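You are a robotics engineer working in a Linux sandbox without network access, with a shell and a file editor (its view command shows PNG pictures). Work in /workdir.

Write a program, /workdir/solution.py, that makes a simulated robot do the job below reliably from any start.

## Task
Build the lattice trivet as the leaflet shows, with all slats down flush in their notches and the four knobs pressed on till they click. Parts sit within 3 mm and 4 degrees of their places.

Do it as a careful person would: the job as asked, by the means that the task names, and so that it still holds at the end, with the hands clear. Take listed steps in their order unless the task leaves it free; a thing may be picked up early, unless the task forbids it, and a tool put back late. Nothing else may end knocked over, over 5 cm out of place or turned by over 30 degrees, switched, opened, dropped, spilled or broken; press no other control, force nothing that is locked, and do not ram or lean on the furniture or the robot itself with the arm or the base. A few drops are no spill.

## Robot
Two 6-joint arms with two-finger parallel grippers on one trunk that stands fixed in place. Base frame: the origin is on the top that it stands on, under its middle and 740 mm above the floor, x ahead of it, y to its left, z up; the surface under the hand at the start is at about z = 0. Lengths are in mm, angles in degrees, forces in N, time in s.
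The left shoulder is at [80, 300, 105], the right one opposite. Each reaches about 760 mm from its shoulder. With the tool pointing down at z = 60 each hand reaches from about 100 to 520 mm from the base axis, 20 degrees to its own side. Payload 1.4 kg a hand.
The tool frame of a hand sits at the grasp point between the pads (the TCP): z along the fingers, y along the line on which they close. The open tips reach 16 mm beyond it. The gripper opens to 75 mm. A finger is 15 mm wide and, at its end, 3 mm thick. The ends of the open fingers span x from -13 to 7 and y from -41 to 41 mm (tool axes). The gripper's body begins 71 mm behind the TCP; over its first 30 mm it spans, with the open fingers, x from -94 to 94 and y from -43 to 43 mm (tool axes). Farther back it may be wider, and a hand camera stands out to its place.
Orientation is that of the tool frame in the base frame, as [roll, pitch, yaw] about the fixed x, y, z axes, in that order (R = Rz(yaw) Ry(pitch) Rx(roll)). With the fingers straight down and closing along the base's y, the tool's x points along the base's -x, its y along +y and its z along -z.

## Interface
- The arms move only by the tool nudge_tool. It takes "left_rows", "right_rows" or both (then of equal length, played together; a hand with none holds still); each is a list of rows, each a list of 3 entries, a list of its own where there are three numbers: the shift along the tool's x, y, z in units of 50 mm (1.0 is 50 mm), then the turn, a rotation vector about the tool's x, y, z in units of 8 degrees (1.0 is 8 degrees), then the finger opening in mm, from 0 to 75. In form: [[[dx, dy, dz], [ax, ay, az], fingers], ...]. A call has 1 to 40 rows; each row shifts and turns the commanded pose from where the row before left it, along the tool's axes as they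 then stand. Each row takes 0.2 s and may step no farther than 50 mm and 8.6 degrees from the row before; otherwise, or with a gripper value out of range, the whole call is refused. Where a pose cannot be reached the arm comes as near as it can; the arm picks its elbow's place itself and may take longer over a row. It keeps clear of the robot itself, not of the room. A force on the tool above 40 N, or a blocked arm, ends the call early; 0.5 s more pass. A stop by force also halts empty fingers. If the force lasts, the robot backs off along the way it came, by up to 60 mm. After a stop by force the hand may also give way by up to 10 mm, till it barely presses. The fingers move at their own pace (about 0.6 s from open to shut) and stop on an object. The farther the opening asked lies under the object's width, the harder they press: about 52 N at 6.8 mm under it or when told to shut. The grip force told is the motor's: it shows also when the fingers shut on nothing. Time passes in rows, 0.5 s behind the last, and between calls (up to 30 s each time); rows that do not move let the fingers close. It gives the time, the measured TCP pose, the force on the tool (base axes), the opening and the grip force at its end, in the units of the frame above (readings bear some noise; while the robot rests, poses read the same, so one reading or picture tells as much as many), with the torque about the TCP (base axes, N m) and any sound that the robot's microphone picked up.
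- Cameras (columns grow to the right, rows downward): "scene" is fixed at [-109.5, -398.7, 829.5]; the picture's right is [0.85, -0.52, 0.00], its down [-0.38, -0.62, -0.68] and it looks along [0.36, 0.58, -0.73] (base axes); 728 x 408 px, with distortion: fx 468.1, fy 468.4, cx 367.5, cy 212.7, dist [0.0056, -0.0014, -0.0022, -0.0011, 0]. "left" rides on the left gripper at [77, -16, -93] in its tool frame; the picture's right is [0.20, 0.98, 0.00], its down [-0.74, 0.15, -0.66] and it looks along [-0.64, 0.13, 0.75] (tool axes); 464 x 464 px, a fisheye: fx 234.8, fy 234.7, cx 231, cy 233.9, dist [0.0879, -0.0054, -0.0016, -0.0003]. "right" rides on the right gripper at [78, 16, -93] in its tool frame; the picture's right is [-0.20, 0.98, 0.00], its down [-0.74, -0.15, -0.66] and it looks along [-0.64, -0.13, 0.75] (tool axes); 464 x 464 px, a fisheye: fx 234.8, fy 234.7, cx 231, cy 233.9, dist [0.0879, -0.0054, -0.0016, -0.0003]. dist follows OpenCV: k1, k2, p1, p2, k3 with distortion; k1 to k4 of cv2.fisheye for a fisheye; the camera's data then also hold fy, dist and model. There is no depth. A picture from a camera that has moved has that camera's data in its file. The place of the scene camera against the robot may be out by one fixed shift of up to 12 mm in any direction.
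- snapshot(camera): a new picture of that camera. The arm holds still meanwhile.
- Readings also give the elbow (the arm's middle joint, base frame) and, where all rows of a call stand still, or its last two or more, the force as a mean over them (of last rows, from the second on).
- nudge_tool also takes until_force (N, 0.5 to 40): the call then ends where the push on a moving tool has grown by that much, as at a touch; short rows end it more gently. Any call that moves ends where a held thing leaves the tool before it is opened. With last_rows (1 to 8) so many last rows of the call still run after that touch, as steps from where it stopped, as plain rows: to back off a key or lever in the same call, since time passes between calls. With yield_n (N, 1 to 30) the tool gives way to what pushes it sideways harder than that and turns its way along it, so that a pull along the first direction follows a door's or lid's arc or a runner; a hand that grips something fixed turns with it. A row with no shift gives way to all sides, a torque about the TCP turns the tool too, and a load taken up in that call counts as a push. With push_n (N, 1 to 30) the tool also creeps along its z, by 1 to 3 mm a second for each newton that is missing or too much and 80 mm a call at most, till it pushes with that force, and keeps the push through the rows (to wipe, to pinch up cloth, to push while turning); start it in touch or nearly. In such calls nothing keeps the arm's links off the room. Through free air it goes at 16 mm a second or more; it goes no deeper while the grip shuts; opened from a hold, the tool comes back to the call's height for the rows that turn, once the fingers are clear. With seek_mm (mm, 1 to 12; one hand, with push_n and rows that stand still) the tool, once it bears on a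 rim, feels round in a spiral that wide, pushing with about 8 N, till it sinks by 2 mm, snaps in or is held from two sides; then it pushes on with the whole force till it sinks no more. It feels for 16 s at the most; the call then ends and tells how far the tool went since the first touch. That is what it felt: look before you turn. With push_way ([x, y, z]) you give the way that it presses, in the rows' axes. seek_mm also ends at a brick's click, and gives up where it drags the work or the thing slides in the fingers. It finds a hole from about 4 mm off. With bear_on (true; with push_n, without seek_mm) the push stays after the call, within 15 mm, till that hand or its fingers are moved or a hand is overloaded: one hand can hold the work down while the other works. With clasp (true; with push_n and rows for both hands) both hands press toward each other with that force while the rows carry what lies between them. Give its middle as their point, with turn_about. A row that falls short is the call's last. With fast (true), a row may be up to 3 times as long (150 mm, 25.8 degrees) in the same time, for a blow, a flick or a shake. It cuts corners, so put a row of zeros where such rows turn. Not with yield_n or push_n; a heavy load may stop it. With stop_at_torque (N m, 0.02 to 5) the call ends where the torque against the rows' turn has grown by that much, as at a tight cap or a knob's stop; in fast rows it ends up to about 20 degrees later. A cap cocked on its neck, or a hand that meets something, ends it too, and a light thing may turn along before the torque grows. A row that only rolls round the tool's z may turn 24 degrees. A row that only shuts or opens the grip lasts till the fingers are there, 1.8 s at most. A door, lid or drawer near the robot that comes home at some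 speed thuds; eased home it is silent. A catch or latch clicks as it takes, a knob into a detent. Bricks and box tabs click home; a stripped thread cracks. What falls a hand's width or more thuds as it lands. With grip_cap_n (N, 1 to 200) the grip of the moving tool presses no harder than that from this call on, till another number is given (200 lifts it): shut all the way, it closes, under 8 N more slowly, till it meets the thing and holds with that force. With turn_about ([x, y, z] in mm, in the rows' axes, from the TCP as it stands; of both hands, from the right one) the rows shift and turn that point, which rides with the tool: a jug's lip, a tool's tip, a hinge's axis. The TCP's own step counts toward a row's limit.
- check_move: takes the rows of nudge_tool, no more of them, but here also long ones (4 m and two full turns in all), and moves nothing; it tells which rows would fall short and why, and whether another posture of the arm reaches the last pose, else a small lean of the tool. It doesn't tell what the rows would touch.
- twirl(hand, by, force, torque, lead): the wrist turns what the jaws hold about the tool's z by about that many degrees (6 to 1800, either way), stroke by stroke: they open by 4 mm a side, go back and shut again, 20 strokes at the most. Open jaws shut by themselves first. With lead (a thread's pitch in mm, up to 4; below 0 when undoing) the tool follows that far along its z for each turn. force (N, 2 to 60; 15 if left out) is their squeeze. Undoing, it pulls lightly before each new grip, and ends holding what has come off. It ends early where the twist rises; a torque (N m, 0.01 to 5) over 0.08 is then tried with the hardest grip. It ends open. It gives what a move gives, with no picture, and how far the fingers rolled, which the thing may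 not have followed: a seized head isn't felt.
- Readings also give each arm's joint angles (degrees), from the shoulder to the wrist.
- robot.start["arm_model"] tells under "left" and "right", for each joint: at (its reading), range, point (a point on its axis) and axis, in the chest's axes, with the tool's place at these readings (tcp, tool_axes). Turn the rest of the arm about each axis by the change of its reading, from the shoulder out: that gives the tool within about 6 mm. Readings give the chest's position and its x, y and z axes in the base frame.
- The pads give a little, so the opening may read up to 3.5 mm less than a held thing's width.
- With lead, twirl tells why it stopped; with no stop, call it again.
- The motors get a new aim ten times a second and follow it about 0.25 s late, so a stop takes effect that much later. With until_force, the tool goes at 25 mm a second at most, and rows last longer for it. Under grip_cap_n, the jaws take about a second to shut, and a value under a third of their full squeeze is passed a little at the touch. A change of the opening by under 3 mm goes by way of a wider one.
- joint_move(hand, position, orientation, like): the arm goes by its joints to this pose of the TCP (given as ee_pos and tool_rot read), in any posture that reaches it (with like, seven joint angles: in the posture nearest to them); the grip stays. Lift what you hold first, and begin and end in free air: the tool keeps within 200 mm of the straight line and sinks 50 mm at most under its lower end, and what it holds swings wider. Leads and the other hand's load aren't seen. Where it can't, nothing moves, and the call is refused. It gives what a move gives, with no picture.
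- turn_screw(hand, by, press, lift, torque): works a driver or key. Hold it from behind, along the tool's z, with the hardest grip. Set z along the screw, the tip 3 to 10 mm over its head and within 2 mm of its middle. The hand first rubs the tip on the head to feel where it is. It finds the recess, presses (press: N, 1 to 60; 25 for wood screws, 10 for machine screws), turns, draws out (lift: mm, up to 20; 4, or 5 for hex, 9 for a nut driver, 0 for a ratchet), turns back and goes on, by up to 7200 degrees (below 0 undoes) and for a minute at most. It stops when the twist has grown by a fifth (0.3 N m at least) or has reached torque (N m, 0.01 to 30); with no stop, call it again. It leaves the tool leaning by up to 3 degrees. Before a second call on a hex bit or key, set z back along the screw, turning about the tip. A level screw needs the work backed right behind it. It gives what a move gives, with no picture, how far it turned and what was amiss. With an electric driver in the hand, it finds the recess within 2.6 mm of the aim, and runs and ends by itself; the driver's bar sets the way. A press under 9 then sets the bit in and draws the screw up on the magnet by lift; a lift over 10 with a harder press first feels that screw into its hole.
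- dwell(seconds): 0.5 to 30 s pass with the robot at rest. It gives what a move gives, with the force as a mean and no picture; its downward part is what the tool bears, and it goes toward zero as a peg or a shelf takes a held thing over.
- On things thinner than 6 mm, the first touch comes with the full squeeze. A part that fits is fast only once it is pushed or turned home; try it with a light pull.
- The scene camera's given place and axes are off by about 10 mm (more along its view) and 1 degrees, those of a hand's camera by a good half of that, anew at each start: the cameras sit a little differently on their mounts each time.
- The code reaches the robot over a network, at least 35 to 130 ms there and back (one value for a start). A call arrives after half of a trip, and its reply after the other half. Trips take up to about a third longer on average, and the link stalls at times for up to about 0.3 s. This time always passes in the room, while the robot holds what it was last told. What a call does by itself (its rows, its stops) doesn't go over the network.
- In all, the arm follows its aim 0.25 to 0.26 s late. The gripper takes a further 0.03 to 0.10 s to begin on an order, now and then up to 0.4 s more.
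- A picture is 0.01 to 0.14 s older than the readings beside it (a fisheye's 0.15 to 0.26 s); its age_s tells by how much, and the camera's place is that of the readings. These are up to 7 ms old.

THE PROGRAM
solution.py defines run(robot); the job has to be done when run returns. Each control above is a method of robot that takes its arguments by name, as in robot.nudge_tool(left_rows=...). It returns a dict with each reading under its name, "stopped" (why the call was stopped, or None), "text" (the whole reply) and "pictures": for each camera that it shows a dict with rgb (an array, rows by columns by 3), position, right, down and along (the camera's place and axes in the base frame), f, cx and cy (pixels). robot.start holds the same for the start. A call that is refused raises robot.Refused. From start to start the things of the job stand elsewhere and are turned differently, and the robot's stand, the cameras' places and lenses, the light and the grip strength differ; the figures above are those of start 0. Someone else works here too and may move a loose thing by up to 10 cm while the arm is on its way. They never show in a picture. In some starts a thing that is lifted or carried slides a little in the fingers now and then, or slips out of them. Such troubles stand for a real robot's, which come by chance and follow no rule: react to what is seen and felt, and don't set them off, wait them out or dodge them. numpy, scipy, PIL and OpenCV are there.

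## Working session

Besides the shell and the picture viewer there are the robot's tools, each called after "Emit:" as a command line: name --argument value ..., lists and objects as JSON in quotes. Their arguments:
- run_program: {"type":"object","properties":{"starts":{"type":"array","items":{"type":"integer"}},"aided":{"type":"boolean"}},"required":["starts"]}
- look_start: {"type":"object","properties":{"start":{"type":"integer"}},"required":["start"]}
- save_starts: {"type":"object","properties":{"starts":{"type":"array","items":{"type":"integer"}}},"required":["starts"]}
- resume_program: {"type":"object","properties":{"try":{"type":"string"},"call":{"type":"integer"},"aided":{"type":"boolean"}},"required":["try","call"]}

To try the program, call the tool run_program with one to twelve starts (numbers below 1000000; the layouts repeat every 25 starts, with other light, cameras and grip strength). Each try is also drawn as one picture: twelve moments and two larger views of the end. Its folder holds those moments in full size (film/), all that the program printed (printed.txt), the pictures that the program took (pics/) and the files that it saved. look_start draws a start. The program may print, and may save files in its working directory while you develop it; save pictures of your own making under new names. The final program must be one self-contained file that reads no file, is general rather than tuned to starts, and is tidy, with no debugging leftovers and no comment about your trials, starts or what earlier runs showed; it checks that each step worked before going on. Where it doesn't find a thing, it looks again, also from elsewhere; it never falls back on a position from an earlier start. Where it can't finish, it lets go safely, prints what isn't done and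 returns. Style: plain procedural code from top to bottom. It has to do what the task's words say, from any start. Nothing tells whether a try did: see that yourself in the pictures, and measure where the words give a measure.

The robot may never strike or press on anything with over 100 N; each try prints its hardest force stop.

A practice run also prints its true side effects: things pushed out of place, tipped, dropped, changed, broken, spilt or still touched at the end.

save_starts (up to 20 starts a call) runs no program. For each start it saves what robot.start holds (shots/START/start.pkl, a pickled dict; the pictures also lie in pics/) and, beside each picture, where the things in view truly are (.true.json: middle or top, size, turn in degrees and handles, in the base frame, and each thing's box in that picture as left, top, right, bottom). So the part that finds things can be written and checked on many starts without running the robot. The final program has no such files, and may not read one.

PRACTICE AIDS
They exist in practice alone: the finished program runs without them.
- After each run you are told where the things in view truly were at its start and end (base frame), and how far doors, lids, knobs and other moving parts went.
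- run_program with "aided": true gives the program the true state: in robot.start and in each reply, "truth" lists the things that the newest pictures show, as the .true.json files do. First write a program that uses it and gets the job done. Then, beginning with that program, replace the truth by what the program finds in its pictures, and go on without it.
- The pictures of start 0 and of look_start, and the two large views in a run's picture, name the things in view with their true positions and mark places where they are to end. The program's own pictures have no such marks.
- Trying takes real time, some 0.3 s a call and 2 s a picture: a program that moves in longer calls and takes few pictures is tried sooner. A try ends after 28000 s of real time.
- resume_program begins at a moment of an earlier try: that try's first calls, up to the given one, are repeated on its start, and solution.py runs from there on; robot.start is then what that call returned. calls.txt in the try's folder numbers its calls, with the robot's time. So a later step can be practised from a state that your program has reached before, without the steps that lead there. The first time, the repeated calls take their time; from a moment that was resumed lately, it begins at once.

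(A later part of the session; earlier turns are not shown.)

```bash
cd /workdir; cat dev/p1_geom.py dev/p2_arm.py dev/p4_move.py
```

```text
"""Builds the lattice trivet: four long slats, three pale and two red short slats, four corner knobs.

Lengths are in mm and angles in degrees. A pose is a 4 x 4 matrix; most helpers also take stacks of them.
A slat's own x runs along it, and the origin of every part lies under its middle.
"""
from contextlib import suppress
from functools import cache
from itertools import islice, pairwise, permutations

import cv2
import numpy as np
from numpy.linalg import inv, norm
from scipy.optimize import least_squares
from scipy.spatial import KDTree
from scipy.spatial.transform import Rotation

FRAME_LENGTH, FRAME_WIDTH, RAIL_WIDTH, RAIL_HEIGHT = 250, 200, 18, 28
SLAT_WIDTH, SLAT_HEIGHT, NOTCH_WIDTH, CHAMFER = 12, 20, 12.8, 1.2
SEAT_HEIGHT, PIN_HEIGHT, KNOB_HEIGHT = 8, 8, 22
KNOB_AXES, KNOB_MIDDLE = np.array([10.7, 10.7, 13.1]), np.array([0., 0, 9])
LONG_SLOTS = np.array([-54., -18, 18, 54])
SHORT_SLOTS = np.array([-76., -38, 0, 38, 76])
PINS = np.array([[114., 91], [114, -91], [-114, -91], [-114, 91]])
END_RAIL, SIDE_RAIL = (FRAME_LENGTH - RAIL_WIDTH) / 2, (FRAME_WIDTH - RAIL_WIDTH) / 2
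LENGTH = {'long': 250, 'pale': 200, 'red': 200, 'knob': 22}
COUNT = {'long': 4, 'pale': 3, 'red': 2, 'knob': 4}
LEAFLET_WIDTH, LEAFLET_HEIGHT, LEAFLET_LEAN = 420, 297, 27


class Trouble(Exception):
    """A step did not work out."""


class Lost(Trouble):
    """A thing is not where it was seen last."""


# ---------------------------------------------------------------- poses

def pose(shift=(0, 0, 0), turn=(0, 0, 0)):
    """The pose with this place and this rotation vector."""
    shift, turn = np.asarray(shift, float), np.asarray(turn, float)
    T = np.zeros(np.broadcast_shapes(shift.shape, turn.shape)[:-1] + (4, 4))
    matrices = Rotation.from_rotvec(np.radians(turn.reshape(-1, 3))).as_matrix()
    T[..., :3, :3] = matrices.reshape(turn.shape[:-1] + (3, 3))
    T[..., :3, 3] = shift
    T[..., 3, 3] = 1
    return T


def pose_of_axes(position, axes):
    return pose(position, np.degrees(Rotation.from_matrix(np.transpose(axes)).as_rotvec()))


def level(x, y, yaw, z=0):
    return pose([x, y, z], [0, 0, yaw])


def yaw_of(T):
    return np.degrees(np.arctan2(T[..., 1, 0], T[..., 0, 0]))


def wrap(angle, period=360):
    return (angle + period / 2) % period - period / 2


def apply(T, points):
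    return np.asarray(points, float) @ np.swapaxes(T[..., :3, :3], -1, -2) + T[..., None, :3, 3]


def gap(A, B=np.eye(4)):
    """The shift and the rotation vector that lead from pose B to pose A."""
    turn = A[..., :3, :3] @ np.swapaxes(B[..., :3, :3], -1, -2)
    vector = Rotation.from_matrix(turn.reshape(-1, 3, 3)).as_rotvec().reshape(turn.shape[:-1])
    return np.concatenate([A[..., :3, 3] - B[..., :3, 3], np.degrees(vector)], -1)


def grid(*axes):
    return np.stack(np.meshgrid(*axes, indexing='ij'), -1).reshape(-1, len(axes)).astype(float)


DOWN = pose(turn=[0, 180, 0])
HALF_TURN = pose(turn=[0, 0, 180])


# ---------------------------------------------------------------- arm model

JOINTS = [0, 1, 3, 4, 5, 6]
HOME = np.array([0., 0, 90, 0, 90, 0])
FOLDED = np.array([0., -30, 75, 80, 90, 0])
TIP = 16
FINGER_Z = np.array([16., 8, -4, -12, -25, -50])
FINGER_THICKNESS = np.array([2.5, 4.1, 6.1, 7.8, 13.2, 23.6])
FINGER_FRONT = 7
FINGER_BACK = np.array([-3.9, -11.4, -21, -26, -35, -55])
CAMERA_PLACE = {'left': [77, -16, -93], 'right': [77, 16, -93]}
BASE_PLATE = np.array([[-38, -100, 0], [38, 100, 20]])
HAND_BALLS = np.array([[88., -22, -109, 24], [72, -20, -110, 28], [0, 57, -49, 15], [0, -57, -49, 15], [4, 45, -2, 10], [4, -45, -2, 10]])
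UPPER_ARM_BALLS = np.array([[-14., 0, -7, 49], [6, 0, 35, 28], [-3, 0, 56, 31], [-4, 0, 100, 28], [-4, 0, 135, 27], [-4, 0, 170, 30]])


def make_arm(robot, name):
    """The arm's model, restated for the posture HOME, in which all its axes lie along those of the base."""
    start = robot.start
    model, chest = start['arm_model'][name], np.array(start['chest position'])
    given = {'home': np.array(model['at'])[JOINTS], 'point': np.array(model['point'])[JOINTS] + chest,
             'axis': np.array(model['axis'])[JOINTS], 'tool': pose_of_axes(model['tcp'] + chest, model['tool_axes'])}
    moves = links(given, HOME)
    points, tool = apply(moves, given['point'][:, None])[:, 0], tool_pose(given, HOME)
    points[:, 1] = tool[1, 3] = points[0, 1]
    points[5, 2] = points[3, 2]
    arm = {'robot': robot, 'name': name, 'home': HOME, 'range': np.array(model['range'])[JOINTS] + [.4, -.4], 'point': points,
           'axis': np.round(moves[:, :3, :3] @ given['axis'][..., None])[..., 0], 'tool': pose(tool[:3, 3], [0, 90, 0]),
           'errors': np.zeros(9), 'lag': np.array([[.5, .7, .9, .7, .7, .7]] * 2),
           'known': False, 'tours': 0, 'opening': 75, 'load': None, 'clicked': False, 'sent to': [], 'unlucky': []}
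    take_reading(arm, start)
    arm['aim'] = arm['read']
    arm['goal'] = arm['q']
    arm['camera'] = arm['given camera'] = inv(arm['read']) @ given_camera(start['pictures'][name])
    return arm


def given_camera(picture):
    return pose_of_axes(picture['position'], [picture['right'], picture['down'], picture['along']])


def links(arm, q):
    """How each link has moved from the posture in which the model is given."""
    moves = pose(arm['point'], (q - arm['home'])[..., None] * arm['axis']) @ pose(-arm['point'])
    for i in range(1, 6):
        moves[..., i, :, :] = moves[..., i - 1, :, :] @ moves[..., i, :, :]
    return moves


def tool_pose(arm, q):
    return links(arm, q)[..., 5, :, :] @ arm['tool']


def jacobian(arm, q):
    """How the tool shifts and turns for a degree of each joint."""
    moves = links(arm, q)
    tcp = (moves[..., 5, :, :] @ arm['tool'])[..., None, :3, 3]
    axes = (moves[..., :3, :3] @ arm['axis'][..., None])[..., 0]
    points = apply(moves, arm['point'][:, None])[..., 0, :]
    return np.swapaxes(np.concatenate([np.radians(np.cross(axes, tcp - points)), axes], -1), -1, -2)


def bearing(arm, point):
    offset = point[..., :2] - arm['point'][0, :2]
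    return np.degrees(np.arctan2(offset[..., 1], offset[..., 0]))


def distance(arm, point):
    return norm(point[..., :2] - arm['point'][0, :2], axis=-1)


def solve(arm, T):
    """The joint angles for tool pose T, and by how many degrees they keep off their ends (below 0: out of reach).

    Points in the arm's upright plane are complex numbers: outwards and upwards.
    """
    foot, shoulder, elbow, bend = arm['point'][:4] @ [1, 0, 1j]
    upper, fore, hand = elbow - shoulder, bend - elbow, arm['point'][4, 0] - bend.real
    moved = T @ inv(arm['tool'])
    wrist = apply(moved, arm['point'][3:4] + [hand, 0, 0])[..., 0, :]
    azimuth = bearing(arm, wrist)
    M = (pose(turn=-azimuth[..., None] * [0, 0, 1]) @ moved)[..., :3, :3]
    pitch, yaw = np.arctan2(-M[..., 2, 0], M[..., 0, 0]), np.arcsin(M[..., 1, 0].clip(-1, 1))
    span = foot.real + distance(arm, wrist) + 1j * wrist[..., 2] - hand * np.exp(-1j * pitch) - shoulder
    fold = np.arccos(np.clip((abs(span) ** 2 - abs(upper) ** 2 - abs(fore) ** 2) / 2 / abs(upper * fore), -1, 1))
    fold = fold - np.angle(upper / fore)
    lift = np.angle((upper + fore * np.exp(-1j * fold)) / span)
    turns = [np.radians(azimuth), lift, fold, pitch - lift - fold, yaw, np.arctan2(-M[..., 1, 2], M[..., 1, 1])]
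    q = HOME + wrap(np.degrees(np.stack(turns, -1))) * arm['axis'].sum(1)
    low, high = arm['range'].T + arm['errors'][:6]
    spare = np.minimum(q - low, high - q).min(-1)
    return q, np.minimum(spare, (abs(upper) + abs(fore) - abs(span)) / 2)


def own_room(arm, q):
    """How far the hand keeps off its own upper arm. The robot reckons that with the fingers wide open."""
    moves, side = links(arm, q), [1, 1 if arm['name'] == 'left' else -1, 1]
    hand = apply(moves[..., 5, :, :] @ arm['tool'], HAND_BALLS[:, :3] * side)
    upper = apply(moves[..., 1, :, :], arm['point'][1] + UPPER_ARM_BALLS[:, :3])
    apart = norm(hand[..., None, :] - upper[..., None, :, :], axis=-1)
    return (apart - HAND_BALLS[:, 3:] - UPPER_ARM_BALLS[:, 3]).min((-1, -2))


def joint_errors(arm, q, errors=None):
    """True minus read joint angles: a fixed offset each, and sag that grows with the lever."""
    errors = arm['errors'] if errors is None else errors
    lever = jacobian(arm, q)[..., 2, :] / 5
    return errors[:6] + np.r_[0, errors[6:], 0, 0] * lever


def take_reading(arm, reply):
    name = arm['name']
    turn = Rotation.from_euler('xyz', reply[name + '_tool_rot'], degrees=True)
    arm['read'] = pose(reply[name + '_ee_pos'], np.degrees(turn.as_rotvec()))
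    arm['read q'] = solve(arm, arm['read'])[0]
    arm['q'] = arm['read q'] + joint_errors(arm, arm['read q'])
    arm['pose'] = tool_pose(arm, arm['q'])
    arm['width'] = reply[name + '_grip_width']
    listen(arm, reply)


def listen(arm, reply):
    arm['clicked'] |= any(sound in str(reply.get('heard')) for sound in ('snap', 'click'))


def motor_angles(arm, q):
    return (q - joint_errors(arm, q - joint_errors(arm, q))).clip(*arm['range'].T)


def polar_pose(arm, azimuth, radius, height, roll=0, lean=0):
    """A tool pose given from the arm's own axis; a lean points the fingers outwards."""
    azimuth, radius, height, roll, lean = np.broadcast_arrays(azimuth, radius, height, roll, lean)
    nil = 0 * azimuth
    return (pose(arm['point'][0] * [1, 1, 0], np.stack([nil, nil, azimuth], -1))
            @ pose(np.stack([radius, nil, height], -1), np.stack([nil, -lean, nil], -1))
            @ pose(turn=np.stack([nil, nil, roll], -1)) @ DOWN)


# ---------------------------------------------------------------- moving

def rows_for(arm, aims):
    steps = gap(inv(np.concatenate([[arm['aim']], aims[:-1]])) @ aims).round(5)
    return [[list(step[:3] / 50), list(step[3:] / 8), float(arm['opening'])] for step in steps]


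def send(arm, angles):
    """Plays a row for each set of motor angles, or several where one would be too long."""
    angles = np.array([solve(arm, arm['aim'])[0], *angles])
    steps = gap(tool_pose(arm, angles[1:]), tool_pose(arm, angles[:-1]))
    pieces = np.maximum(norm(steps[:, :3], axis=1) // 47, norm(steps[:, 3:], axis=1) // 8.2).astype(int) + 1
    aims = tool_pose(arm, np.vstack([np.linspace(a, b, count + 1)[1:] for (a, b), count in zip(pairwise(angles), pieces)]))
    rows = rows_for(arm, aims)
    for first in range(0, len(rows), 40):
        reply = arm['robot'].nudge_tool(**{arm['name'] + '_rows': rows[first:first + 40]})
        arm['aim'] = aims[first:first + 40][-1]
        take_reading(arm, reply)
        if reply['stopped'] or 'out of reach' in reply['text']:
            arm['goal'] = arm['q']
            anchor(arm)
            raise Trouble('the move was cut short: %s' % (reply['stopped'] or 'out of reach'))
    return reply


def anchor(arm):
    """Rows are relative, so their errors add up: this ties the robot's aim to the arm's goal again."""
    angles = motor_angles(arm, arm['goal'])
    arm['aim'] = tool_pose(arm, angles)
    with suppress(arm['robot'].Refused):
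        take_reading(arm, arm['robot'].joint_move(
            hand=arm['name'], position=list(arm['aim'][:3, 3]), like=list(np.insert(angles, 2, 0)),
            orientation=list(Rotation.from_matrix(arm['aim'][:3, :3]).as_euler('xyz', degrees=True))))


def follow(arm, path, free=True):
    """Runs through true joint angles, leading each joint by the lag that its friction causes.

    A move through free air also teaches how large that lag is.
    """
    path = np.array(path)
    steps = np.diff(path, axis=0, prepend=[arm['goal']])
    way = np.clip(steps / .04, -1, 1)
    angles = motor_angles(arm, path)
    led = (angles + way * np.where(way > 0, arm['lag'][0], arm['lag'][1])).clip(*arm['range'].T)
    arm['goal'] = path[-1]
    reply = send(arm, [*led, led[-1], led[-1], led[-1], angles[-1]])
    if free:
        short = (angles[-1] - arm['read q']) * way[-1] * (abs(steps[-4:].sum(0)) > .6)
        lesson = np.interp(short, [-2, -.7, .7, 2], [-1.2, -.25, .25, 1.2])
        arm['lag'] = np.clip(arm['lag'] + lesson * [way[-1] > 0, way[-1] < 0], -2.5, 3.5)
    return reply


def swing(arm, a, b):
    """Joint angles for the rows of a move from a to b by the joints, if possible with the height changing evenly.

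    A load goes in an arch, so that it clears everything even if it slides in the fingers on the way.
    """
    poses = tool_pose(arm, np.linspace(a, b, 12))
    steps = gap(poses[1:], poses[:-1])
    length = 11 * max(norm(steps[:, :3], axis=1).max(), 5.7 * norm(steps[:, 3:], axis=1).max())
    count = int(length / 40) + 5
    pace = np.minimum(1, np.minimum(np.arange(1, count + 1) / 3, np.arange(count, 0, -1) / 5))
    parts = np.cumsum(pace) / pace.sum()
    path = a + parts[:, None] * (b - a)
    between, even = tool_pose(arm, path), np.interp(parts, [0, 1], poses[[0, -1], 2, 3])
    for top in (120, 110, 100, 0) if arm['load'] else (0,):
        between[:, 2, 3] = even + np.minimum(top - even, .4 * length * np.minimum(parts, 1 - parts)).clip(0)
        arched, spare = solve(arm, between)
        if spare.min() >= 0 and abs(arched - path).max() < 20:
            return arched
    return path


def straight(arm, poses, pace=8, slack=1):
    """Joint angles for the rows of straight moves through tool poses, which may lie out of reach by slack."""
    between = []
    for begin, end in pairwise(poses):
        way = gap(end, begin)
        parts = np.linspace(0, 1, int(max(norm(way[:3]) / pace, norm(way[3:]) / 3, 2)) + 2)[1:, None] * way
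        between.append(pose(parts[:, :3] + begin[:3, 3], parts[:, 3:]) @ pose(turn=gap(begin)[3:]))
    path, spare = solve(arm, np.concatenate(between))
    if spare.min() < -slack:
        raise Trouble('a pose is out of reach')
    return path


def move(arm, poses, pace=8, free=True, slack=1):
    return follow(arm, straight(arm, [tool_pose(arm, arm['goal']), *poses], pace, slack), free)


def run_up(arm, T):
    """Arrives at tool pose T from above with every joint sliding, which stick and slip spoil least."""
    path = straight(arm, [tool_pose(arm, arm['goal']), T], 12)
    q = path[-1]
    J = jacobian(arm, q)
    ways = grid([1], [1], *[[-1, 1]] * 4) * [1.1, 1.1 + 6 / abs(J[2, 1]), 1.1, 1.1, 1.1, 1.1]
    moved = ways @ J.T
    tight = (4 - own_room(arm, np.array([q - 1.7 * ways, q + .6 * ways])).min(0)).clip(0)
    way = ways[np.argmin(norm(moved[:, :2], axis=1) + 2 * norm(moved[:, 3:], axis=1) + moved[:, 2] / 2 + 3 * tight)]
    back = path - np.linspace(0, 1, len(path))[:, None].clip(.6) * way
    follow(arm, [*back, *np.linspace(q - way, q, 5)[1:]])


def set_fingers(arm, opening):
    arm['opening'] = opening
    send(arm, [motor_angles(arm, arm['goal'])] * 3)
```

```bash
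cd /workdir; cat dev/p5_find.py
```

```text
# ---------------------------------------------------------------- finding things

CELL, WORK_RADIUS = 2.5, 540
MAP = np.stack(np.meshgrid(np.arange(-100, 830, CELL), np.arange(-400, 800, CELL), 0, indexing='ij'), -1)[:, :, 0]
SHEET = pose(turn=[0, LEAFLET_LEAN, 0])
MAST_FOOT = np.array([[-50, -50, 0], [50, 50, 70]])
KNOB_BOX = np.array([[-11, -11, 0], [11, 11, KNOB_HEIGHT]])
LEAFLET_BOX = np.array([[0, -LEAFLET_WIDTH / 2, 0], [120, LEAFLET_WIDTH / 2, LEAFLET_HEIGHT]])


def make_view(picture, arm=None):
    view = dict(picture, pose=given_camera(picture), arm=arm)
    if arm:
        view['opening'], view['read q'] = arm['width'], arm['read q']
    develop(view)
    return view


def develop(view):
    """Works out what depends on the calibration."""
    arm = view['arm']
    view['open'] = open_pixels(view, arm['camera'], view['opening']) if arm else open_pixels(view)
    view['classes'], view['bright'] = colour_classes(view)
    if arm:
        view['pose'] = camera_pose(view, arm['errors'])


def camera_pose(view, errors):
    arm = view['arm']
    return tool_pose(arm, view['read q'] + joint_errors(arm, view['read q'], errors)) @ arm['camera']


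def pixels_of(view, points):
    return project(view, apply(inv(view['pose']), points))


def find_leaflet(views):
    """The pose of the middle of the leaflet's lower edge, x pointing behind it: white inside its rim, not outside."""
    def rim(inset):
        half, top = LEAFLET_WIDTH / 2 - inset, LEAFLET_HEIGHT - inset
        return np.vstack([grid([0], np.linspace(-half, half, 9), [inset, top]),
                          grid([0], [-half, half], np.linspace(inset, top, 6)[1:-1])])

    def score(places, margin):
        points = apply(SHEET, np.vstack([rim(margin), rim(-margin)]))
        sunk = points[:, 2] < 0
        points[sunk] = points[sunk] * [0, 1, 0] - [margin, 0, 0]
        points = apply(pose(places * [1, 1, 0], places * [0, 0, 1]), points)
        total = 0
        for view, white in zip(views, whites):
            inner, outer = np.split(look_up(blurred(white, margin / 8), pixels_of(view, points)), 2, 1)
            total = total + (inner - outer).sum(1)
        return total

    whites = [view['classes'][..., CHANNEL['knob']] * np.clip(view['bright'] * 4 + 1.2, 0, 1) for view in views]
    places = grid(np.arange(200, 760, 24), np.arange(-400, 700, 30), np.arange(-84, 85, 7))
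    places = places[np.argsort(-score(places, 22))[:12]]
    places = (places[:, None] + grid(*[np.arange(-12, 13, 6)] * 2, np.arange(-4, 5, 2))).reshape(-1, 3)
    places = places[np.argmax(score(places, 10))] + grid(*[np.arange(-8, 9, 2)] * 2, np.arange(-3, 3.1, .75))
    return level(*places[np.argmax(score(places, 6))])


def add_to_map(cell, view, fresh=True):
    """Lays a view onto the map, which holds the colour classes as seen from above.

    A thing stands where its colour shows both low and high over the table. Steep views count most, and a fresh one
    outweighs the older ones.
    """
    eye = view['pose'][:3, 3]
    weight = np.clip((eye[2] - SLAT_HEIGHT / 2) / norm(eye - MAP, axis=-1), 0, 1) ** 4
    seen = weight > 2e-3
    points, to_sheet = MAP[seen], inv(cell['leaflet'] @ SHEET)
    pixels = pixels_of(view, points + [[[0, 0, 6]], [[0, 0, 14]]])
    screens = [MAST_FOOT] + [BASE_PLATE + cell[name]['point'][0] * [1, 1, 0] for name in ('left', 'right')]
    screens += [KNOB_BOX + (cell['frame'] @ place)[:3, 3] for kind, place in cell['built'] if kind == 'knob']
    clear = look_up(view['open'], pixels).min(0) > .99
    clear[clear] = ~(hidden(points[clear], eye, np.array(screens) + [[-6], [6]]) | hidden(
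        apply(to_sheet, points[clear]), (to_sheet @ view['pose'])[:3, 3], LEAFLET_BOX[None] + [[-6], [6]]))
    seen[seen], pixels = clear, pixels[:, clear]
    both = look_up(view['classes'], pixels)
    both[..., CHANNEL['knob']] *= np.clip(look_up(view['bright'], pixels) * 2 + 2.4, 0, 1)
    classes = both.min(0)
    classes[:, CHANNEL['table']] = both[..., CHANNEL['table']].max(0)
    new, old = weight[seen][:, None], cell['weight'][seen]
    if fresh:
        old = np.minimum(old, np.maximum(.03, .4 - 2 * new))
    cell['map'][seen] = (old * cell['map'][seen] + new * classes) / (old + new)
    cell['weight'][seen] = old + new


def redraw_map(cell, views, keep):
    """Lays views onto the map; what it showed before keeps no more than this weight."""
    cell['weight'] = np.minimum(cell['weight'], keep)
    for view in views:
        add_to_map(cell, view, False)


def footprint(T, half_length, half_width):
    """The cells of the map inside a rectangle."""
    local = apply(inv(level(*T[:2, 3], yaw_of(T))), MAP)
    return (abs(local[..., 0]) < half_length) & (abs(local[..., 1]) < half_width)


def paint(cell, kind, T, there):
    """Notes on the map that a part has been put at pose T, or taken from there."""
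    half = LENGTH[kind] / 2
    cell['map'][footprint(T, half + 6, 17 if kind == 'knob' else 14)] = np.eye(len(COLOURS))[CHANNEL['table']]
    if there:
        cells = footprint(T, half, half if kind == 'knob' else SLAT_WIDTH / 2)
        cell['map'][cells], cell['weight'][cells] = np.eye(len(COLOURS))[CHANNEL[kind]], .4


def best_matches(plane, template, size, yaws):
    """For each cell of a map, the best match of template(along, across) and its yaw."""
    offsets = np.arange(-(size // CELL), size // CELL + 1) * CELL
    x, y = np.meshgrid(offsets, offsets, indexing='ij')
    best, best_yaw = np.full(plane.shape, -1.), np.zeros(plane.shape)
    for yaw in yaws:
        c, s = np.cos(np.radians(yaw)), np.sin(np.radians(yaw))
        kernel = template(abs(c * x + s * y), abs(c * y - s * x))
        match = cv2.filter2D(plane, -1, kernel / kernel.clip(0).sum(), borderType=cv2.BORDER_REPLICATE)
        best_yaw[match > best] = yaw
        best = np.maximum(best, match)
    return best, best_yaw


def find_frame(cell, turn=88, shift=2000):
    """Where the map shows the frame, which has turned and shifted by no more than this since it was seen last."""
    def rails(along, across):
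        outward = np.maximum(along - END_RAIL, across - SIDE_RAIL)
        return 1.5 * (abs(outward) < 10) - .5 * (abs(outward) < 28)

    before = cell['frame']
    match, yaws = best_matches(cell['map'][..., CHANNEL['frame']], rails, 190, yaw_of(before) + np.arange(-turn, turn + 1, 4))
    best = np.unravel_index(np.argmax(match * footprint(before, shift, shift)), match.shape)
    return level(*MAP[best][:2], yaws[best])


def table_top(cell):
    """The cells of the map that lie well within the table's edges."""
    _, labels, stats, _ = cv2.connectedComponentsWithStats((cell['map'][..., CHANNEL['table']] > .7).astype(np.uint8))
    bare = (labels > 0) & (stats[labels, cv2.CC_STAT_AREA] > 1500)
    top = np.zeros(bare.shape, np.uint8)
    if bare.any():
        cv2.fillConvexPoly(top, cv2.convexHull(cv2.findNonZero(bare.astype(np.uint8))), 1)
    return cv2.erode(top, np.ones((13, 13))) > 0


def in_work_area(cell, points, margin=0):
    return (norm(points - cell['frame'][:3, 3], axis=-1) < WORK_RADIUS - margin) & (points[..., 0] > margin)


def overlap(kind, A, B):
    """Whether two poses are too close together to be those of two parts."""
    a, b = apply(np.array([A, B]), grid(np.linspace(-.5, .5, 20) * LENGTH[kind], [0], [0]))[..., :2]
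    return np.mean(norm(a[:, None] - b, axis=2).min(1) < 14) >= .25


def find_parts(cell, kind):
    """The loose parts of a kind that the map shows, the plainest first. One that was listed before may show faintly."""
    half = LENGTH[kind] / 2

    def slat(along, across):
        return 1.5 * (along < half) * (across < 6) - .5 * (along < half + 15) * (across < 16)

    def knob(along, across):
        return 1.15 * (np.hypot(along, across) < 9) - .15 * (np.hypot(along, across) < 30)

    plane = cell['map'][..., CHANNEL[kind]] - .3 * cell['map'][..., CHANNEL['table']]
    if kind == 'long':
        plane = plane + .5 * cell['map'][..., CHANNEL['frame']]
    plane[footprint(cell['frame'], FRAME_LENGTH / 2 + 3, FRAME_WIDTH / 2 + 3) | ~table_top(cell)] = -.3
    left, top, width, height = cv2.boundingRect((blurred(plane, 1) > .25).astype(np.uint8))
    window = np.s_[max(top - 8, 0):top + height + 8, max(left - 8, 0):left + width + 8]
    match, yaws = np.zeros((2,) + plane.shape)
    search_for = (knob, 30, [0]) if kind == 'knob' else (slat, half + 20, np.arange(0, 180, 2.5))
    match[window], yaws[window] = best_matches(plane[window], *search_for)
    match[blurred(cell['map'][..., CHANNEL['table']], 35 / CELL) < .2] = 0
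    match[~in_work_area(cell, MAP)] = 0
    for part in cell['parts']:
        near = footprint(part['pose'], 20, 8) & (part['kind'] == kind)
        match[near] = np.maximum(match[near], .35 + match[near] / 4)
    for dud in cell['duds']:
        match[footprint(dud, 25, 15)] = 0
    parts = []
    while match.max() > .4 and len(parts) < COUNT[kind] + 2:
        best = np.unravel_index(np.argmax(match), match.shape)
        T = level(*MAP[best][:2], yaws[best])
        if not any(overlap(kind, T, part['pose']) for part in parts):
            parts.append({'kind': kind, 'pose': T, 'roll': 0, 'match': match[best]})
        match[footprint(T, half * .6 + 14, 16)] = 0
    return parts


def list_parts(cell):
    """Notes the loose parts that are left, of each kind no more than there can be."""
    left = {kind: count - sum(built == kind for built, _ in cell['built']) for kind, count in COUNT.items()}
    cell['parts'] = [part for kind in left if left[kind] for part in find_parts(cell, kind)[:left[kind]]]


def fit_colour(view, kind, T, spread, pivot):
    """Moves a pose in the camera's axes, along and about the pivot's axes, until the thing covers its colour."""
    eye = inv(T)[:3, 3]
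    if kind == 'knob':
        rim = knob_outline(eye)[0] - KNOB_MIDDLE
        inside, outside = KNOB_MIDDLE + np.vstack([rim * .92, rim * .6]), KNOB_MIDDLE + np.vstack([rim * 1.08, rim * 1.3])
    else:
        boxes = (FRAME if kind == 'frame' else SHAPES[kind])['boxes']
        far, top = boxes[:, 1].max(0), boxes[:, 1, 2].max() - .5
        step = (4, 4) if kind == 'frame' else (2, 1.5)
        points = grid(*[np.arange(-far[i] - 14.3, far[i] + 15, step[i]) for i in (0, 1)], [top])
        covered = hidden(eye + (points - eye) * eye[2] / (eye[2] - top), eye, boxes)
        inside = points[((points[:, None] > boxes[:, 0]) & (points[:, None] < boxes[:, 1])).all(2).any(1)]
        outside = points[~covered & ((abs(points[:, :2]) > far[:2] - RAIL_WIDTH - 15).any(1))]
    points, weights = apply(inv(pivot) @ T, np.vstack([inside, outside])), np.r_[[1] * len(inside), [-.5] * len(outside)]
    colour = 2 * view['classes'][..., CHANNEL[kind]] - view['open']
    planes = [blurred(colour, sigma) for sigma in (4, 2.5, 1.2)]
    some = np.random.default_rng(0).permutation(len(points))[:400]

    def score(draws, progress):
        moved = apply(pivot @ pose(draws[:, :3], draws[:, 3:]), points[some])
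        return look_up(planes[int(progress * 3)], project(view, moved)) @ weights[some]
    change = search(score, spread, count=35 * np.count_nonzero(spread))
    return pivot @ pose(change[:3], change[3:]) @ inv(pivot) @ T


def fit_ends(view, kind, T):
    """Shifts a slat's pose in the camera's axes along the slat, until it ends where the bare table begins."""
    half, eye, middle = LENGTH[kind] / 2, inv(T)[:3, 3], SLAT_HEIGHT / 2
    x, shifts = np.arange(-2 * half - 20, 2 * half + 20), np.arange(-half, half + 1)
    pixels = project(view, apply(T, grid(x, [-3, 0, 3], [middle]))).reshape(-1, 3, 2)
    classes, shown = look_up(view['classes'], pixels), look_up(view['open'], pixels).min(1)
    own, bare = classes[..., CHANNEL[kind]].max(1), classes[..., CHANNEL['table']].min(1)
    corners = grid([-half, half], [0, SLAT_HEIGHT])
    ends = eye[0] + (shifts[:, None] + corners[:, 0] - eye[0]) * (eye[2] - middle) / (eye[2] - corners[:, 1])
    covered = (x > ends.min(1, keepdims=True)) & (x < ends.max(1, keepdims=True))
    score = covered @ (shown * (.15 + .85 * own - 4 * bare)) - .1 * abs(shifts)
    return T @ pose([shifts[np.argmax(score)], 0, 0])


def colour_share(view, kind, T):
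    """Which share of a thing's top shows its colour, and which share of that top is in the picture."""
    if kind == 'knob':
        points = (knob_outline(inv(T)[:3, 3])[0] + KNOB_MIDDLE) / 2
    else:
        boxes = (FRAME if kind == 'frame' else SHAPES[kind])['boxes']
        tops = boxes[boxes[:, 1, 2] == boxes[:, 1, 2].max()]
        points = np.vstack([low + (high - low) * grid(np.linspace(.15, .85, max(3, int(high[0] - low[0]) // 6)), [.3, .7], [1])
                            for low, high in tops])
    pixels = project(view, apply(T, points))
    seen = look_up(view['open'], pixels)
    return look_up(view['classes'][..., CHANNEL[kind]], pixels).sum() / (seen.sum() + 1e-6), seen.mean()


def measure(view, kind, T, doubt, rolls):
    """A loose part as a picture shows it, or None if it isn't near T, which may be off by about doubt.

    Of the rolls by which a slat may have fallen over, the one holds whose outline fits best.
    Seen from above, a knob merges with its shadow, so that its size tells nothing: then it keeps the height of T.
    """
    def merit(roll):
        _, hits, share = fits[roll]
        return hits * (1.3 - .3 / max(share, .01)) - 10 * (roll != 0)

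    T = inv(view['pose']) @ T
    if kind == 'knob':
        eye = inv(T)[:3, 3] - KNOB_MIDDLE
        spread = [10, 10, 4] if eye[2] < .68 * norm(eye) else [3, 3, .01]
        T = fit_colour(view, kind, T, [doubt, doubt, 0, 0, 0, 0], T)
        fits = {0: fit_outline(view, knob_outline, T, spread + [.001] * 3)}
    else:
        T = fit_ends(view, kind, fit_colour(view, kind, T, [0, doubt * .7, 0, 0, 0, doubt / 3], T))
        changes = grid(np.arange(-14, 15), np.arange(-3, 4), [-3, 0, 3], [0], [0], [0])
        fits = {roll: locate(view, part_outline(kind, roll), T, changes, [3, 3, 2, .5, .5, 1]) for roll in rolls}
    roll = max(fits, key=merit)
    T, hits, share = fits[roll]
    colour, seen = colour_share(view, kind, T)
    good = hits > 12 and share > .35 and colour > .4 and seen > .15
    return {'kind': kind, 'pose': view['pose'] @ T, 'roll': roll} if good else None


def trivet_shape(cell):
    return joined([FRAME] + [placed(SHAPES[kind], place) for kind, place in cell['built'] if kind != 'knob'])


def calibrate(cell, arm, views, frame, doubt):
    """Fits the arm's joint errors to views of the frame, whose pose is known within doubt, and gives a better pose."""
    seen, outline = [], outline_of(trivet_shape(cell), spacing=3)
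    for view in views:
        T = inv(view['pose']) @ frame
        if look_up(view['open'], project(view, apply(T, FRAME['edges'][:, 0]))).mean() > .4:
            T = fit_colour(view, 'frame', T, [8, 8, 8, 3, 3, 3], np.eye(4))
            T, hits, share = fit_outline(view, outline, T, [9, 9, 9, 3, 3, 3])
            if share > .45 and hits > 200:
                seen.append((view, T))
    if len(seen) < (2 if doubt > 10 and not arm['known'] else 1):
        raise Lost('the %s camera does not show the frame' % arm['name'])
    spread = np.array([1, 2, 2, 2, 2, 2, 1.5, 1.5, 1.5]) / (4 if arm['known'] else 1)

    def misses(x):
        place = frame @ level(*x[9:])
        gaps = [gap(camera_pose(view, x[:9]), place @ inv(T)) * [1, 1, 1, 3, 3, 3] for view, T in seen]
        return np.concatenate([*gaps, (x[:9] - arm['errors']) / spread, x[9:] / doubt])
    best = least_squares(misses, np.r_[arm['errors'], 0, 0, 0], loss='soft_l1', f_scale=2)
    angles = motor_angles(arm, arm['goal'])
    arm['errors'] = best.x[:9]
    arm['goal'] = angles + joint_errors(arm, angles)
    for view in views:
        view['pose'] = camera_pose(view, arm['errors'])
    return frame @ level(*best.x[9:])
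```

```bash
cd /workdir; cat dev/p6_plan.py
```

```text
# ---------------------------------------------------------------- keeping clear

def hand_points(arm, opening):
    """Points on the fingers, the gripper's body and the camera, in the tool's axes."""
    fingers = [np.column_stack([x, side * y, FINGER_Z]) for side in (-1, 1)
               for x in (0 * FINGER_Z + FINGER_FRONT, FINGER_BACK)
               for y in (0 * FINGER_Z + opening / 2, FINGER_THICKNESS + opening / 2)]
    camera = grid(*[[-14, 14]] * 3) @ arm['given camera'][:3, :3].T + CAMERA_PLACE[arm['name']]
    body = grid([-94, -60, -25, 7], [-43, 0, 43], [-71, -101])
    return np.vstack([*fingers, camera, body, [[50, 0, -125], [25, 0, -150]]])


def spheres(arm, q, opening, load=None):
    """Middles and radii of spheres that cover the hand, its load, the wrist and the forearm."""
    points = hand_points(arm, opening)
    if load:
        half = LENGTH[load['kind']] / 2
        points = np.vstack([points, apply(load['pose'], grid(np.linspace(-half, half, 11), [-6, 6], [0, SLAT_HEIGHT]))])
    moves = links(arm, q)
    motor = arm['point'][4] + np.array([[-35], [-5], [25]]) * arm['axis'][4]
    middles = [apply(moves[..., 5, :, :] @ arm['tool'], points), apply(moves[..., 3, :, :], motor),
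               apply(moves[..., 2, :, :], np.linspace(arm['point'][2], arm['point'][3], 6))]
    return np.concatenate(middles, -2), np.r_[[0] * len(points), [35] * 3, [40] * 6]


def other_arm(cell, arm):
    return cell['right' if arm is cell['left'] else 'left']


def tall_boxes(cell, arm):
    """What stands around, each as a pose, a box's low and high corner and the distance to keep from it.

    While one arm works, the other one is folded, unless it holds out a slat.
    """
    other = other_arm(cell, arm)
    hand = tool_pose(other, other['goal'] if other['load'] else FOLDED)
    upright = [(np.eye(4), 20, 62), (np.eye(4), 900, 36), (pose(other['point'][0] * [1, 1, 0]), 400, 75)]
    boxes = [(cell['leaflet'] @ SHEET, *LEAFLET_BOX, 8), (hand, [-94, -61, -260], [94, 61, TIP], 20)]
    boxes += [(foot, [0, 0, 0], [0, 0, height], radius) for foot, height, radius in upright]
    return boxes + [part_box(other['load']['kind'], hand @ other['load']['pose'], 8)] if other['load'] else boxes


def part_box(kind, T, margin):
    half = LENGTH[kind] / 2
    if kind == 'knob':
        return T, [0, 0, half], [0, 0, half], half + margin
    return T, [-half, -SLAT_WIDTH / 2, 0], [half, SLAT_WIDTH / 2, SLAT_HEIGHT], margin


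def low_boxes(cell, parts, margin, frame=True):
    """The same for the table and what lies on it."""
    boxes = [(np.eye(4), [-2000, -2000, -100], [2000, 2000, 0], margin)]
    boxes += [(pose(cell[name]['point'][0] * [1, 1, 0]), *BASE_PLATE, margin) for name in ('left', 'right')]
    if frame:
        boxes += [(cell['frame'], [-FRAME_LENGTH / 2, -FRAME_WIDTH / 2, 0],
                   [FRAME_LENGTH / 2, FRAME_WIDTH / 2, trivet_height(cell)], margin)]
    return boxes + [part_box(part['kind'], part['pose'], margin) for part in parts]


def trivet_height(cell):
    return RAIL_HEIGHT + (KNOB_HEIGHT if any(kind == 'knob' for kind, _ in cell['built']) else PIN_HEIGHT)


def clearance(arm, q, opening, boxes, load=None):
    """For the arm itself and for each box, how much farther off the hand and its load keep than they have to."""
    middles, radii = spheres(arm, q, opening, load)
    middles = np.swapaxes(middles, -1, -2).copy()
    shoulder = pose(arm['point'][0] * [1, 1, 0], q[..., :1] * arm['axis'][0])
    rooms = []
    for T, low, high, margin in [(shoulder, [-30, -20, 0], [50, 20, 150], 4), *boxes]:
        into = inv(T @ pose(np.add(high, low) / 2))
        beyond = abs(into[..., :3, :3] @ middles + into[..., :3, 3:]) - np.subtract(high, low)[:, None] / 2
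        away = np.sqrt(np.square(beyond.clip(0)).sum(-2)) + beyond.max(-2).clip(None, 0)
        rooms.append((away - radii).min(-1) - margin)
    return np.stack([np.minimum(rooms[0], own_room(arm, q)), *rooms[1:]], -1)


def in_reach(arm, path):
    """Whether the robot itself agrees to a path."""
    picked = np.unique(np.linspace(0, len(path) - 1, 40).round().astype(int))
    rows = rows_for(arm, tool_pose(arm, motor_angles(arm, path[picked])))
    return 'short' not in arm['robot'].check_move(**{arm['name'] + '_rows': rows})['text']


def travel(cell, arm, T, then=None):
    """Takes the tool to pose T, if need be by way of poses nearer to the arm's base. then must be in reach from there."""
    arm['sent to'], tall = [T], tall_boxes(cell, arm)
    boxes = tall + low_boxes(cell, cell['parts'], 8)
    stops, opening = [arm['goal'], solve(arm, T)[0]], max(arm['width'], arm['opening'])
    wanted = np.r_[20, [12] * len(tall), [0] * (len(boxes) - len(tall))]
    least = np.minimum(wanted, clearance(arm, np.array(stops), opening, boxes, arm['load']).min(0) - 2)
    for end in tool_pose(arm, np.array(stops)):
        azimuth = bearing(arm, end[:3, 3])
        roll = wrap(yaw_of(end) + 180 - azimuth)
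        vias = grid([azimuth, azimuth - 20, azimuth + 20], [215, 285], [end[2, 3] + 20 * bool(arm['load']), 125], [roll, roll / 2])
        near, spare = solve(arm, polar_pose(arm, *vias.T))
        stops += list(near[(spare > 2) & (clearance(arm, near, opening, boxes, arm['load']) >= least).all(-1)])

    @cache
    def leg(a, b):
        path = swing(arm, stops[a], stops[b])
        return path if (clearance(arm, path, opening, boxes, arm['load']) >= least).all() else None

    lengths = 25 + abs(np.array(stops)[:, None] - stops).max(-1)
    ways = [(0, *between, 1) for count in range(3) for between in permutations(range(2, len(stops)), count)]
    ways.sort(key=lambda way: lengths[way[:-1], way[1:]].sum())
    free = (way for way in ways if all(leg(*step) is not None for step in sorted(pairwise(way), key=min)))
    for way in islice(free, 8):
        path = np.vstack([leg(a, b) for a, b in pairwise(way)])
        if in_reach(arm, path if then is None else np.vstack([path, straight(arm, [T, then])])):
            return follow(arm, path)
    raise Trouble('there is no free way')


# ---------------------------------------------------------------- choosing grips

GRIP_HEIGHT = {'long': 12.5, 'pale': 18, 'red': 18, 'knob': 9.3}
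GAPE = {'long': 28, 'pale': 28, 'red': 28, 'knob': 38}
RELAY_COST = 25
CARRY_HEIGHT = 68
MEETING_POINT = np.array([270., 0, 170])
DRAWN_BACK = pose([0, 0, -55])


def raised(T, height):
    return pose([0, 0, height]) @ T


def eased(arm, T):
    """Tool pose T, shifted a little inwards if it lies at the end of the arm's reach, or outwards if close to the arm."""
    outwards = (T[..., :3, 3] - arm['point'][0]) * [1, 1, 0]
    far, (q, spare) = norm(outwards, axis=-1), solve(arm, T)
    shift = 2 * np.where(far > 350, -(5 - spare).clip(0, 12), (14 - own_room(arm, q)).clip(0, 12))
    return pose(outwards * (shift / far)[..., None]) @ T


def over(arm, T, grip):
    """The tool pose that carries a part over pose T, high enough to clear the frame even if it sags in the fingers."""
    return eased(arm, raised(T @ grip, CARRY_HEIGHT - T[..., 2, 3].mean()))


def grips_for(kind, final):
    """Tool poses in a part's axes, and what each costs. Only the final ones let the part be put into the frame."""
    leans, tilts, height = np.arange(-15, 26 if kind == 'knob' else 16, 5), [0], GRIP_HEIGHT[kind]
    offsets = {'long': {-19: 0, 19: 6}, 'knob': {0: 0}}.get(kind, {-35: 0, 1: 15})
    if not final and kind == 'knob':
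        leans = np.arange(-51, 21, 3)
    elif not final:
        leans, tilts, height = np.arange(-52, 21, 8), np.arange(-24, 25, 8), 12
        offsets = {x: abs(x) / 10 for x in ([-100, -57, -19, 19, 57, 100] if kind == 'long' else [-80, -40, 0, 40, 80])}
    x, lean, tilt = grid(list(offsets), leans, tilts).T
    nil, steep = 0 * x, np.clip(-lean / 45, 0, 1)
    upright, flat = ([1.5, 0, 12], [2.5, 0, 11]) if kind == 'knob' else ([-2.5, 0, 9], [1, 0, 11.5])
    pad = upright + steep[:, None] * np.subtract(flat, upright)
    grips = (pose(np.column_stack([x, nil, nil + height]), np.column_stack([tilt, nil, nil])) @ DOWN
             @ pose(turn=np.column_stack([nil, lean, nil])) @ inv(pose(pad)))
    return grips, np.array([offsets[offset] for offset in x]) + abs(lean) / 2 + tilt ** 2 / 12


def between_pads(kind, T):
    """The pose that the pads leave to a part which lay at T in the tool's axes before they closed."""
    pad = apply(inv(T), [[0, 0, 9]])[0, 0]
    middle = pose(KNOB_MIDDLE if kind == 'knob' else [pad, 0, SLAT_HEIGHT / 2])
    T = T @ middle
    turn = np.degrees(np.cross(T[:3, 1], [0, 1, 0])) * (kind != 'knob')
    return pose(T[:3, 3] * [1, 0, 1], turn) @ pose(turn=gap(T)[3:]) @ inv(middle)


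def holds(cell, arm, kind, T, grips, low):
    """The ways to hold a part at pose T: for each grip the cost of the best one, and the part's pose that goes with it.

    A slat is the same after half a turn, and a knob after any.
    """
    turned = T @ pose(turn=grid([0], [0], np.arange(0, 360, 6 if kind == 'knob' else 180)))
    tools = turned[:, None] @ grips
    (q, nearly, above), spare = solve(arm, np.array([tools, raised(tools, 26), over(arm, turned[:, None], grips)]))
    costs, able = np.full(tools.shape[:2], np.inf), spare.min(0) > 2
    if able.any():
        q, above, spare = q[able], above[able], (spare + [[[0]], [[0]], [[4]]]).min(0)
        room = clearance(arm, np.array([q, nearly[able], above]), GAPE[kind], tall_boxes(cell, arm)).min(0)
        near = clearance(arm, q, GAPE[kind], low)[:, 1:].min(-1)
        cost = (12 - spare[able]).clip(0) + (20 - room[:, 1:].min(-1)).clip(0)
        cost += (25 - room[:, 0]).clip(0) + 4 * (8 - room[:, 0]).clip(0)
        cost += 2 * (2 - near).clip(0) + abs(q[:, 5]) / 40 + abs(above - arm['goal']).max(-1) / 60
        for unlucky in arm['unlucky']:
            cost += 15 * (norm(gap(tools[able], unlucky) * [1, 1, 0, 1, 1, 1], axis=-1) < 25)
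        costs[able] = np.where((room.min(-1) < 0) | (near < -3), np.inf, cost)
    return costs.min(0), turned[costs.argmin(0)]


def best_grip(cell, arm, part, grips, costs):
    """The cheapest way to take a part, with costs added for the grips."""
    low = low_boxes(cell, [other for other in cell['parts'] if other is not part], 1, part['pose'][2, 3] < 4)
    cost, poses = holds(cell, arm, part['kind'], part['pose'], grips, low)
    best = np.argmin(cost + costs)
    return {'arm': arm, 'part': part, 'pose': poses[best], 'grip': grips[best], 'cost': (cost + costs)[best]}


def final_grips(cell, kind, place):
    """The grips with which a part can go to its place, and what they cost there."""
    grips, costs = grips_for(kind, True)
    return grips, costs + holds(cell, cell['left'], kind, cell['frame'] @ place, grips, low_boxes(cell, [], 1, False))[0]


def free_spots(cell, kind, near):
    """Poses for a part on bare table within easy reach, the nearest to a pose first."""
    azimuth, radius, turn = grid(np.arange(-75, 106, 6), np.arange(200, 441, 40),
                                 [0] if kind == 'knob' else [0, -30, 30, -60, 60]).T
    spots = polar_pose(cell['left'], azimuth, radius, 0, turn) @ DOWN
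    bare = (cell['map'][..., CHANNEL['table']] > .6) & ~footprint(cell['frame'], FRAME_LENGTH / 2, FRAME_WIDTH / 2)
    room = cv2.distanceTransform(bare.astype(np.uint8), cv2.DIST_L2, 3) * CELL
    spines = apply(spots, grid(np.linspace(-.5, .5, 11) * LENGTH[kind], [0], [0]))
    free = look_up(room, (spines - MAP[0, 0])[..., 1::-1] / CELL).min(1) > 24
    spots = spots[free & in_work_area(cell, spots[:, :3, 3], 70)]
    return spots[np.argsort(norm(spots[:, :2, 3] - near[:2, 3], axis=1))]


def plan_put_down(cell, arm, load, place):
    """A spot for a held part from which the left hand can take it again for its place; None if there is none."""
    kind, grip = load['kind'], inv(load['pose'])
    grips, costs = final_grips(cell, kind, place)
    least, best = np.inf, None
    for spot in free_spots(cell, kind, arm['pose'] @ load['pose']):
        (cost,), (T,) = holds(cell, arm, kind, spot, grip[None], low_boxes(cell, cell['parts'], 1))
        if cost < least:
            again = best_grip(cell, cell['left'], {'kind': kind, 'pose': spot}, grips, costs - min(costs.min(), 1e3))
            if cost + min(again['cost'], 100) < least:
                least, best = cost + min(again['cost'], 100), T
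        if least < 20:
            break
    return best


def plan_fetch(cell, kind, place):
    """Which part to take, with which arm and grip.

    A part that lies badly has to be laid elsewhere first. A fallen slat is taken at one end, to be handed over.
    """
    def bias(arm, part, grips):
        if 'seen by' not in part:
            return 40 * max(.8 - part['match'], 0)
        return -20 * (part['seen by'] == arm['name']) - abs(grips[:, 0, 3]) * (part['roll'] != 0) / 2

    def plans_for(arm, grips, costs, final):
        return [dict(best_grip(cell, arm, part, grips, costs + bias(arm, part, grips)), final=final)
                for part in cell['parts'] if part['kind'] == kind and not (final and part['roll'])]

    grips, costs = final_grips(cell, kind, place)
    plans = plans_for(cell['left'], grips, costs - min(costs.min(), 1e3), True)
    grips, costs = grips_for(kind, False)
    plans += plans_for(cell['left'], grips, costs + RELAY_COST, False)
    plans += plans_for(cell['right'], grips, costs + RELAY_COST + 8, False)
    for plan in sorted(plans, key=lambda plan: plan['cost']):
        load = {'kind': kind, 'pose': between_pads(kind, inv(plan['grip']))}
        if plan['cost'] < np.inf and (plan['final'] or plan_put_down(cell, plan['arm'], load, place) is not None):
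            return plan
    raise Lost('no %s part is in sight and within reach' % kind)


def plan_hand_over(cell, giver):
    """Tool poses at which the other hand takes the held slat from its true top, and how the slat then sits in that hand.

    Both hands get as much room as can be.
    """
    def tools(draws):
        gives = pose(MEETING_POINT + draws[..., :3], draws[..., 3:]) @ DOWN
        return gives, gives @ slat @ grip

    def room(draws, _):
        rooms, covers = [], []
        for arm, T in zip((giver, other_arm(cell, giver)), tools(draws)):
            q, spare = solve(arm, np.array([T, T @ DRAWN_BACK]))
            boxes = tall_boxes(dict(cell, **{giver['name']: dict(giver, load=None)}), arm) + low_boxes(cell, [], 20)
            rooms += [2 * spare.min(0), clearance(arm, q, 50, boxes, arm['load']).min((0, -1))]
            covers.append(spheres(arm, q[0], 50))
        (a, a_radii), (b, b_radii) = covers
        return np.min([*rooms, (norm(a[:, :, None] - b[:, None], axis=-1) - a_radii[:, None] - b_radii).min((1, 2))], 0)

    load, plans = giver['load'], []
    for turn in (np.eye(4), HALF_TURN):
        slat = load['pose'] @ lying(load['roll']) @ turn
        free_end = np.copysign(LENGTH[load['kind']] / 2 - 22, -inv(slat)[0, 3])
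        grip = pose([free_end, 0, SLAT_HEIGHT]) @ DOWN
        best = search(room, [40, 40, 30, 50, 50, 70], 12)
        plans.append((room(best[None], 1)[0], *tools(best), inv(grip)))
    space, *plan = max(plans, key=lambda plan: plan[0])
    if space < 5:
        raise Trouble('there is no room to hand the slat over')
    return plan
```

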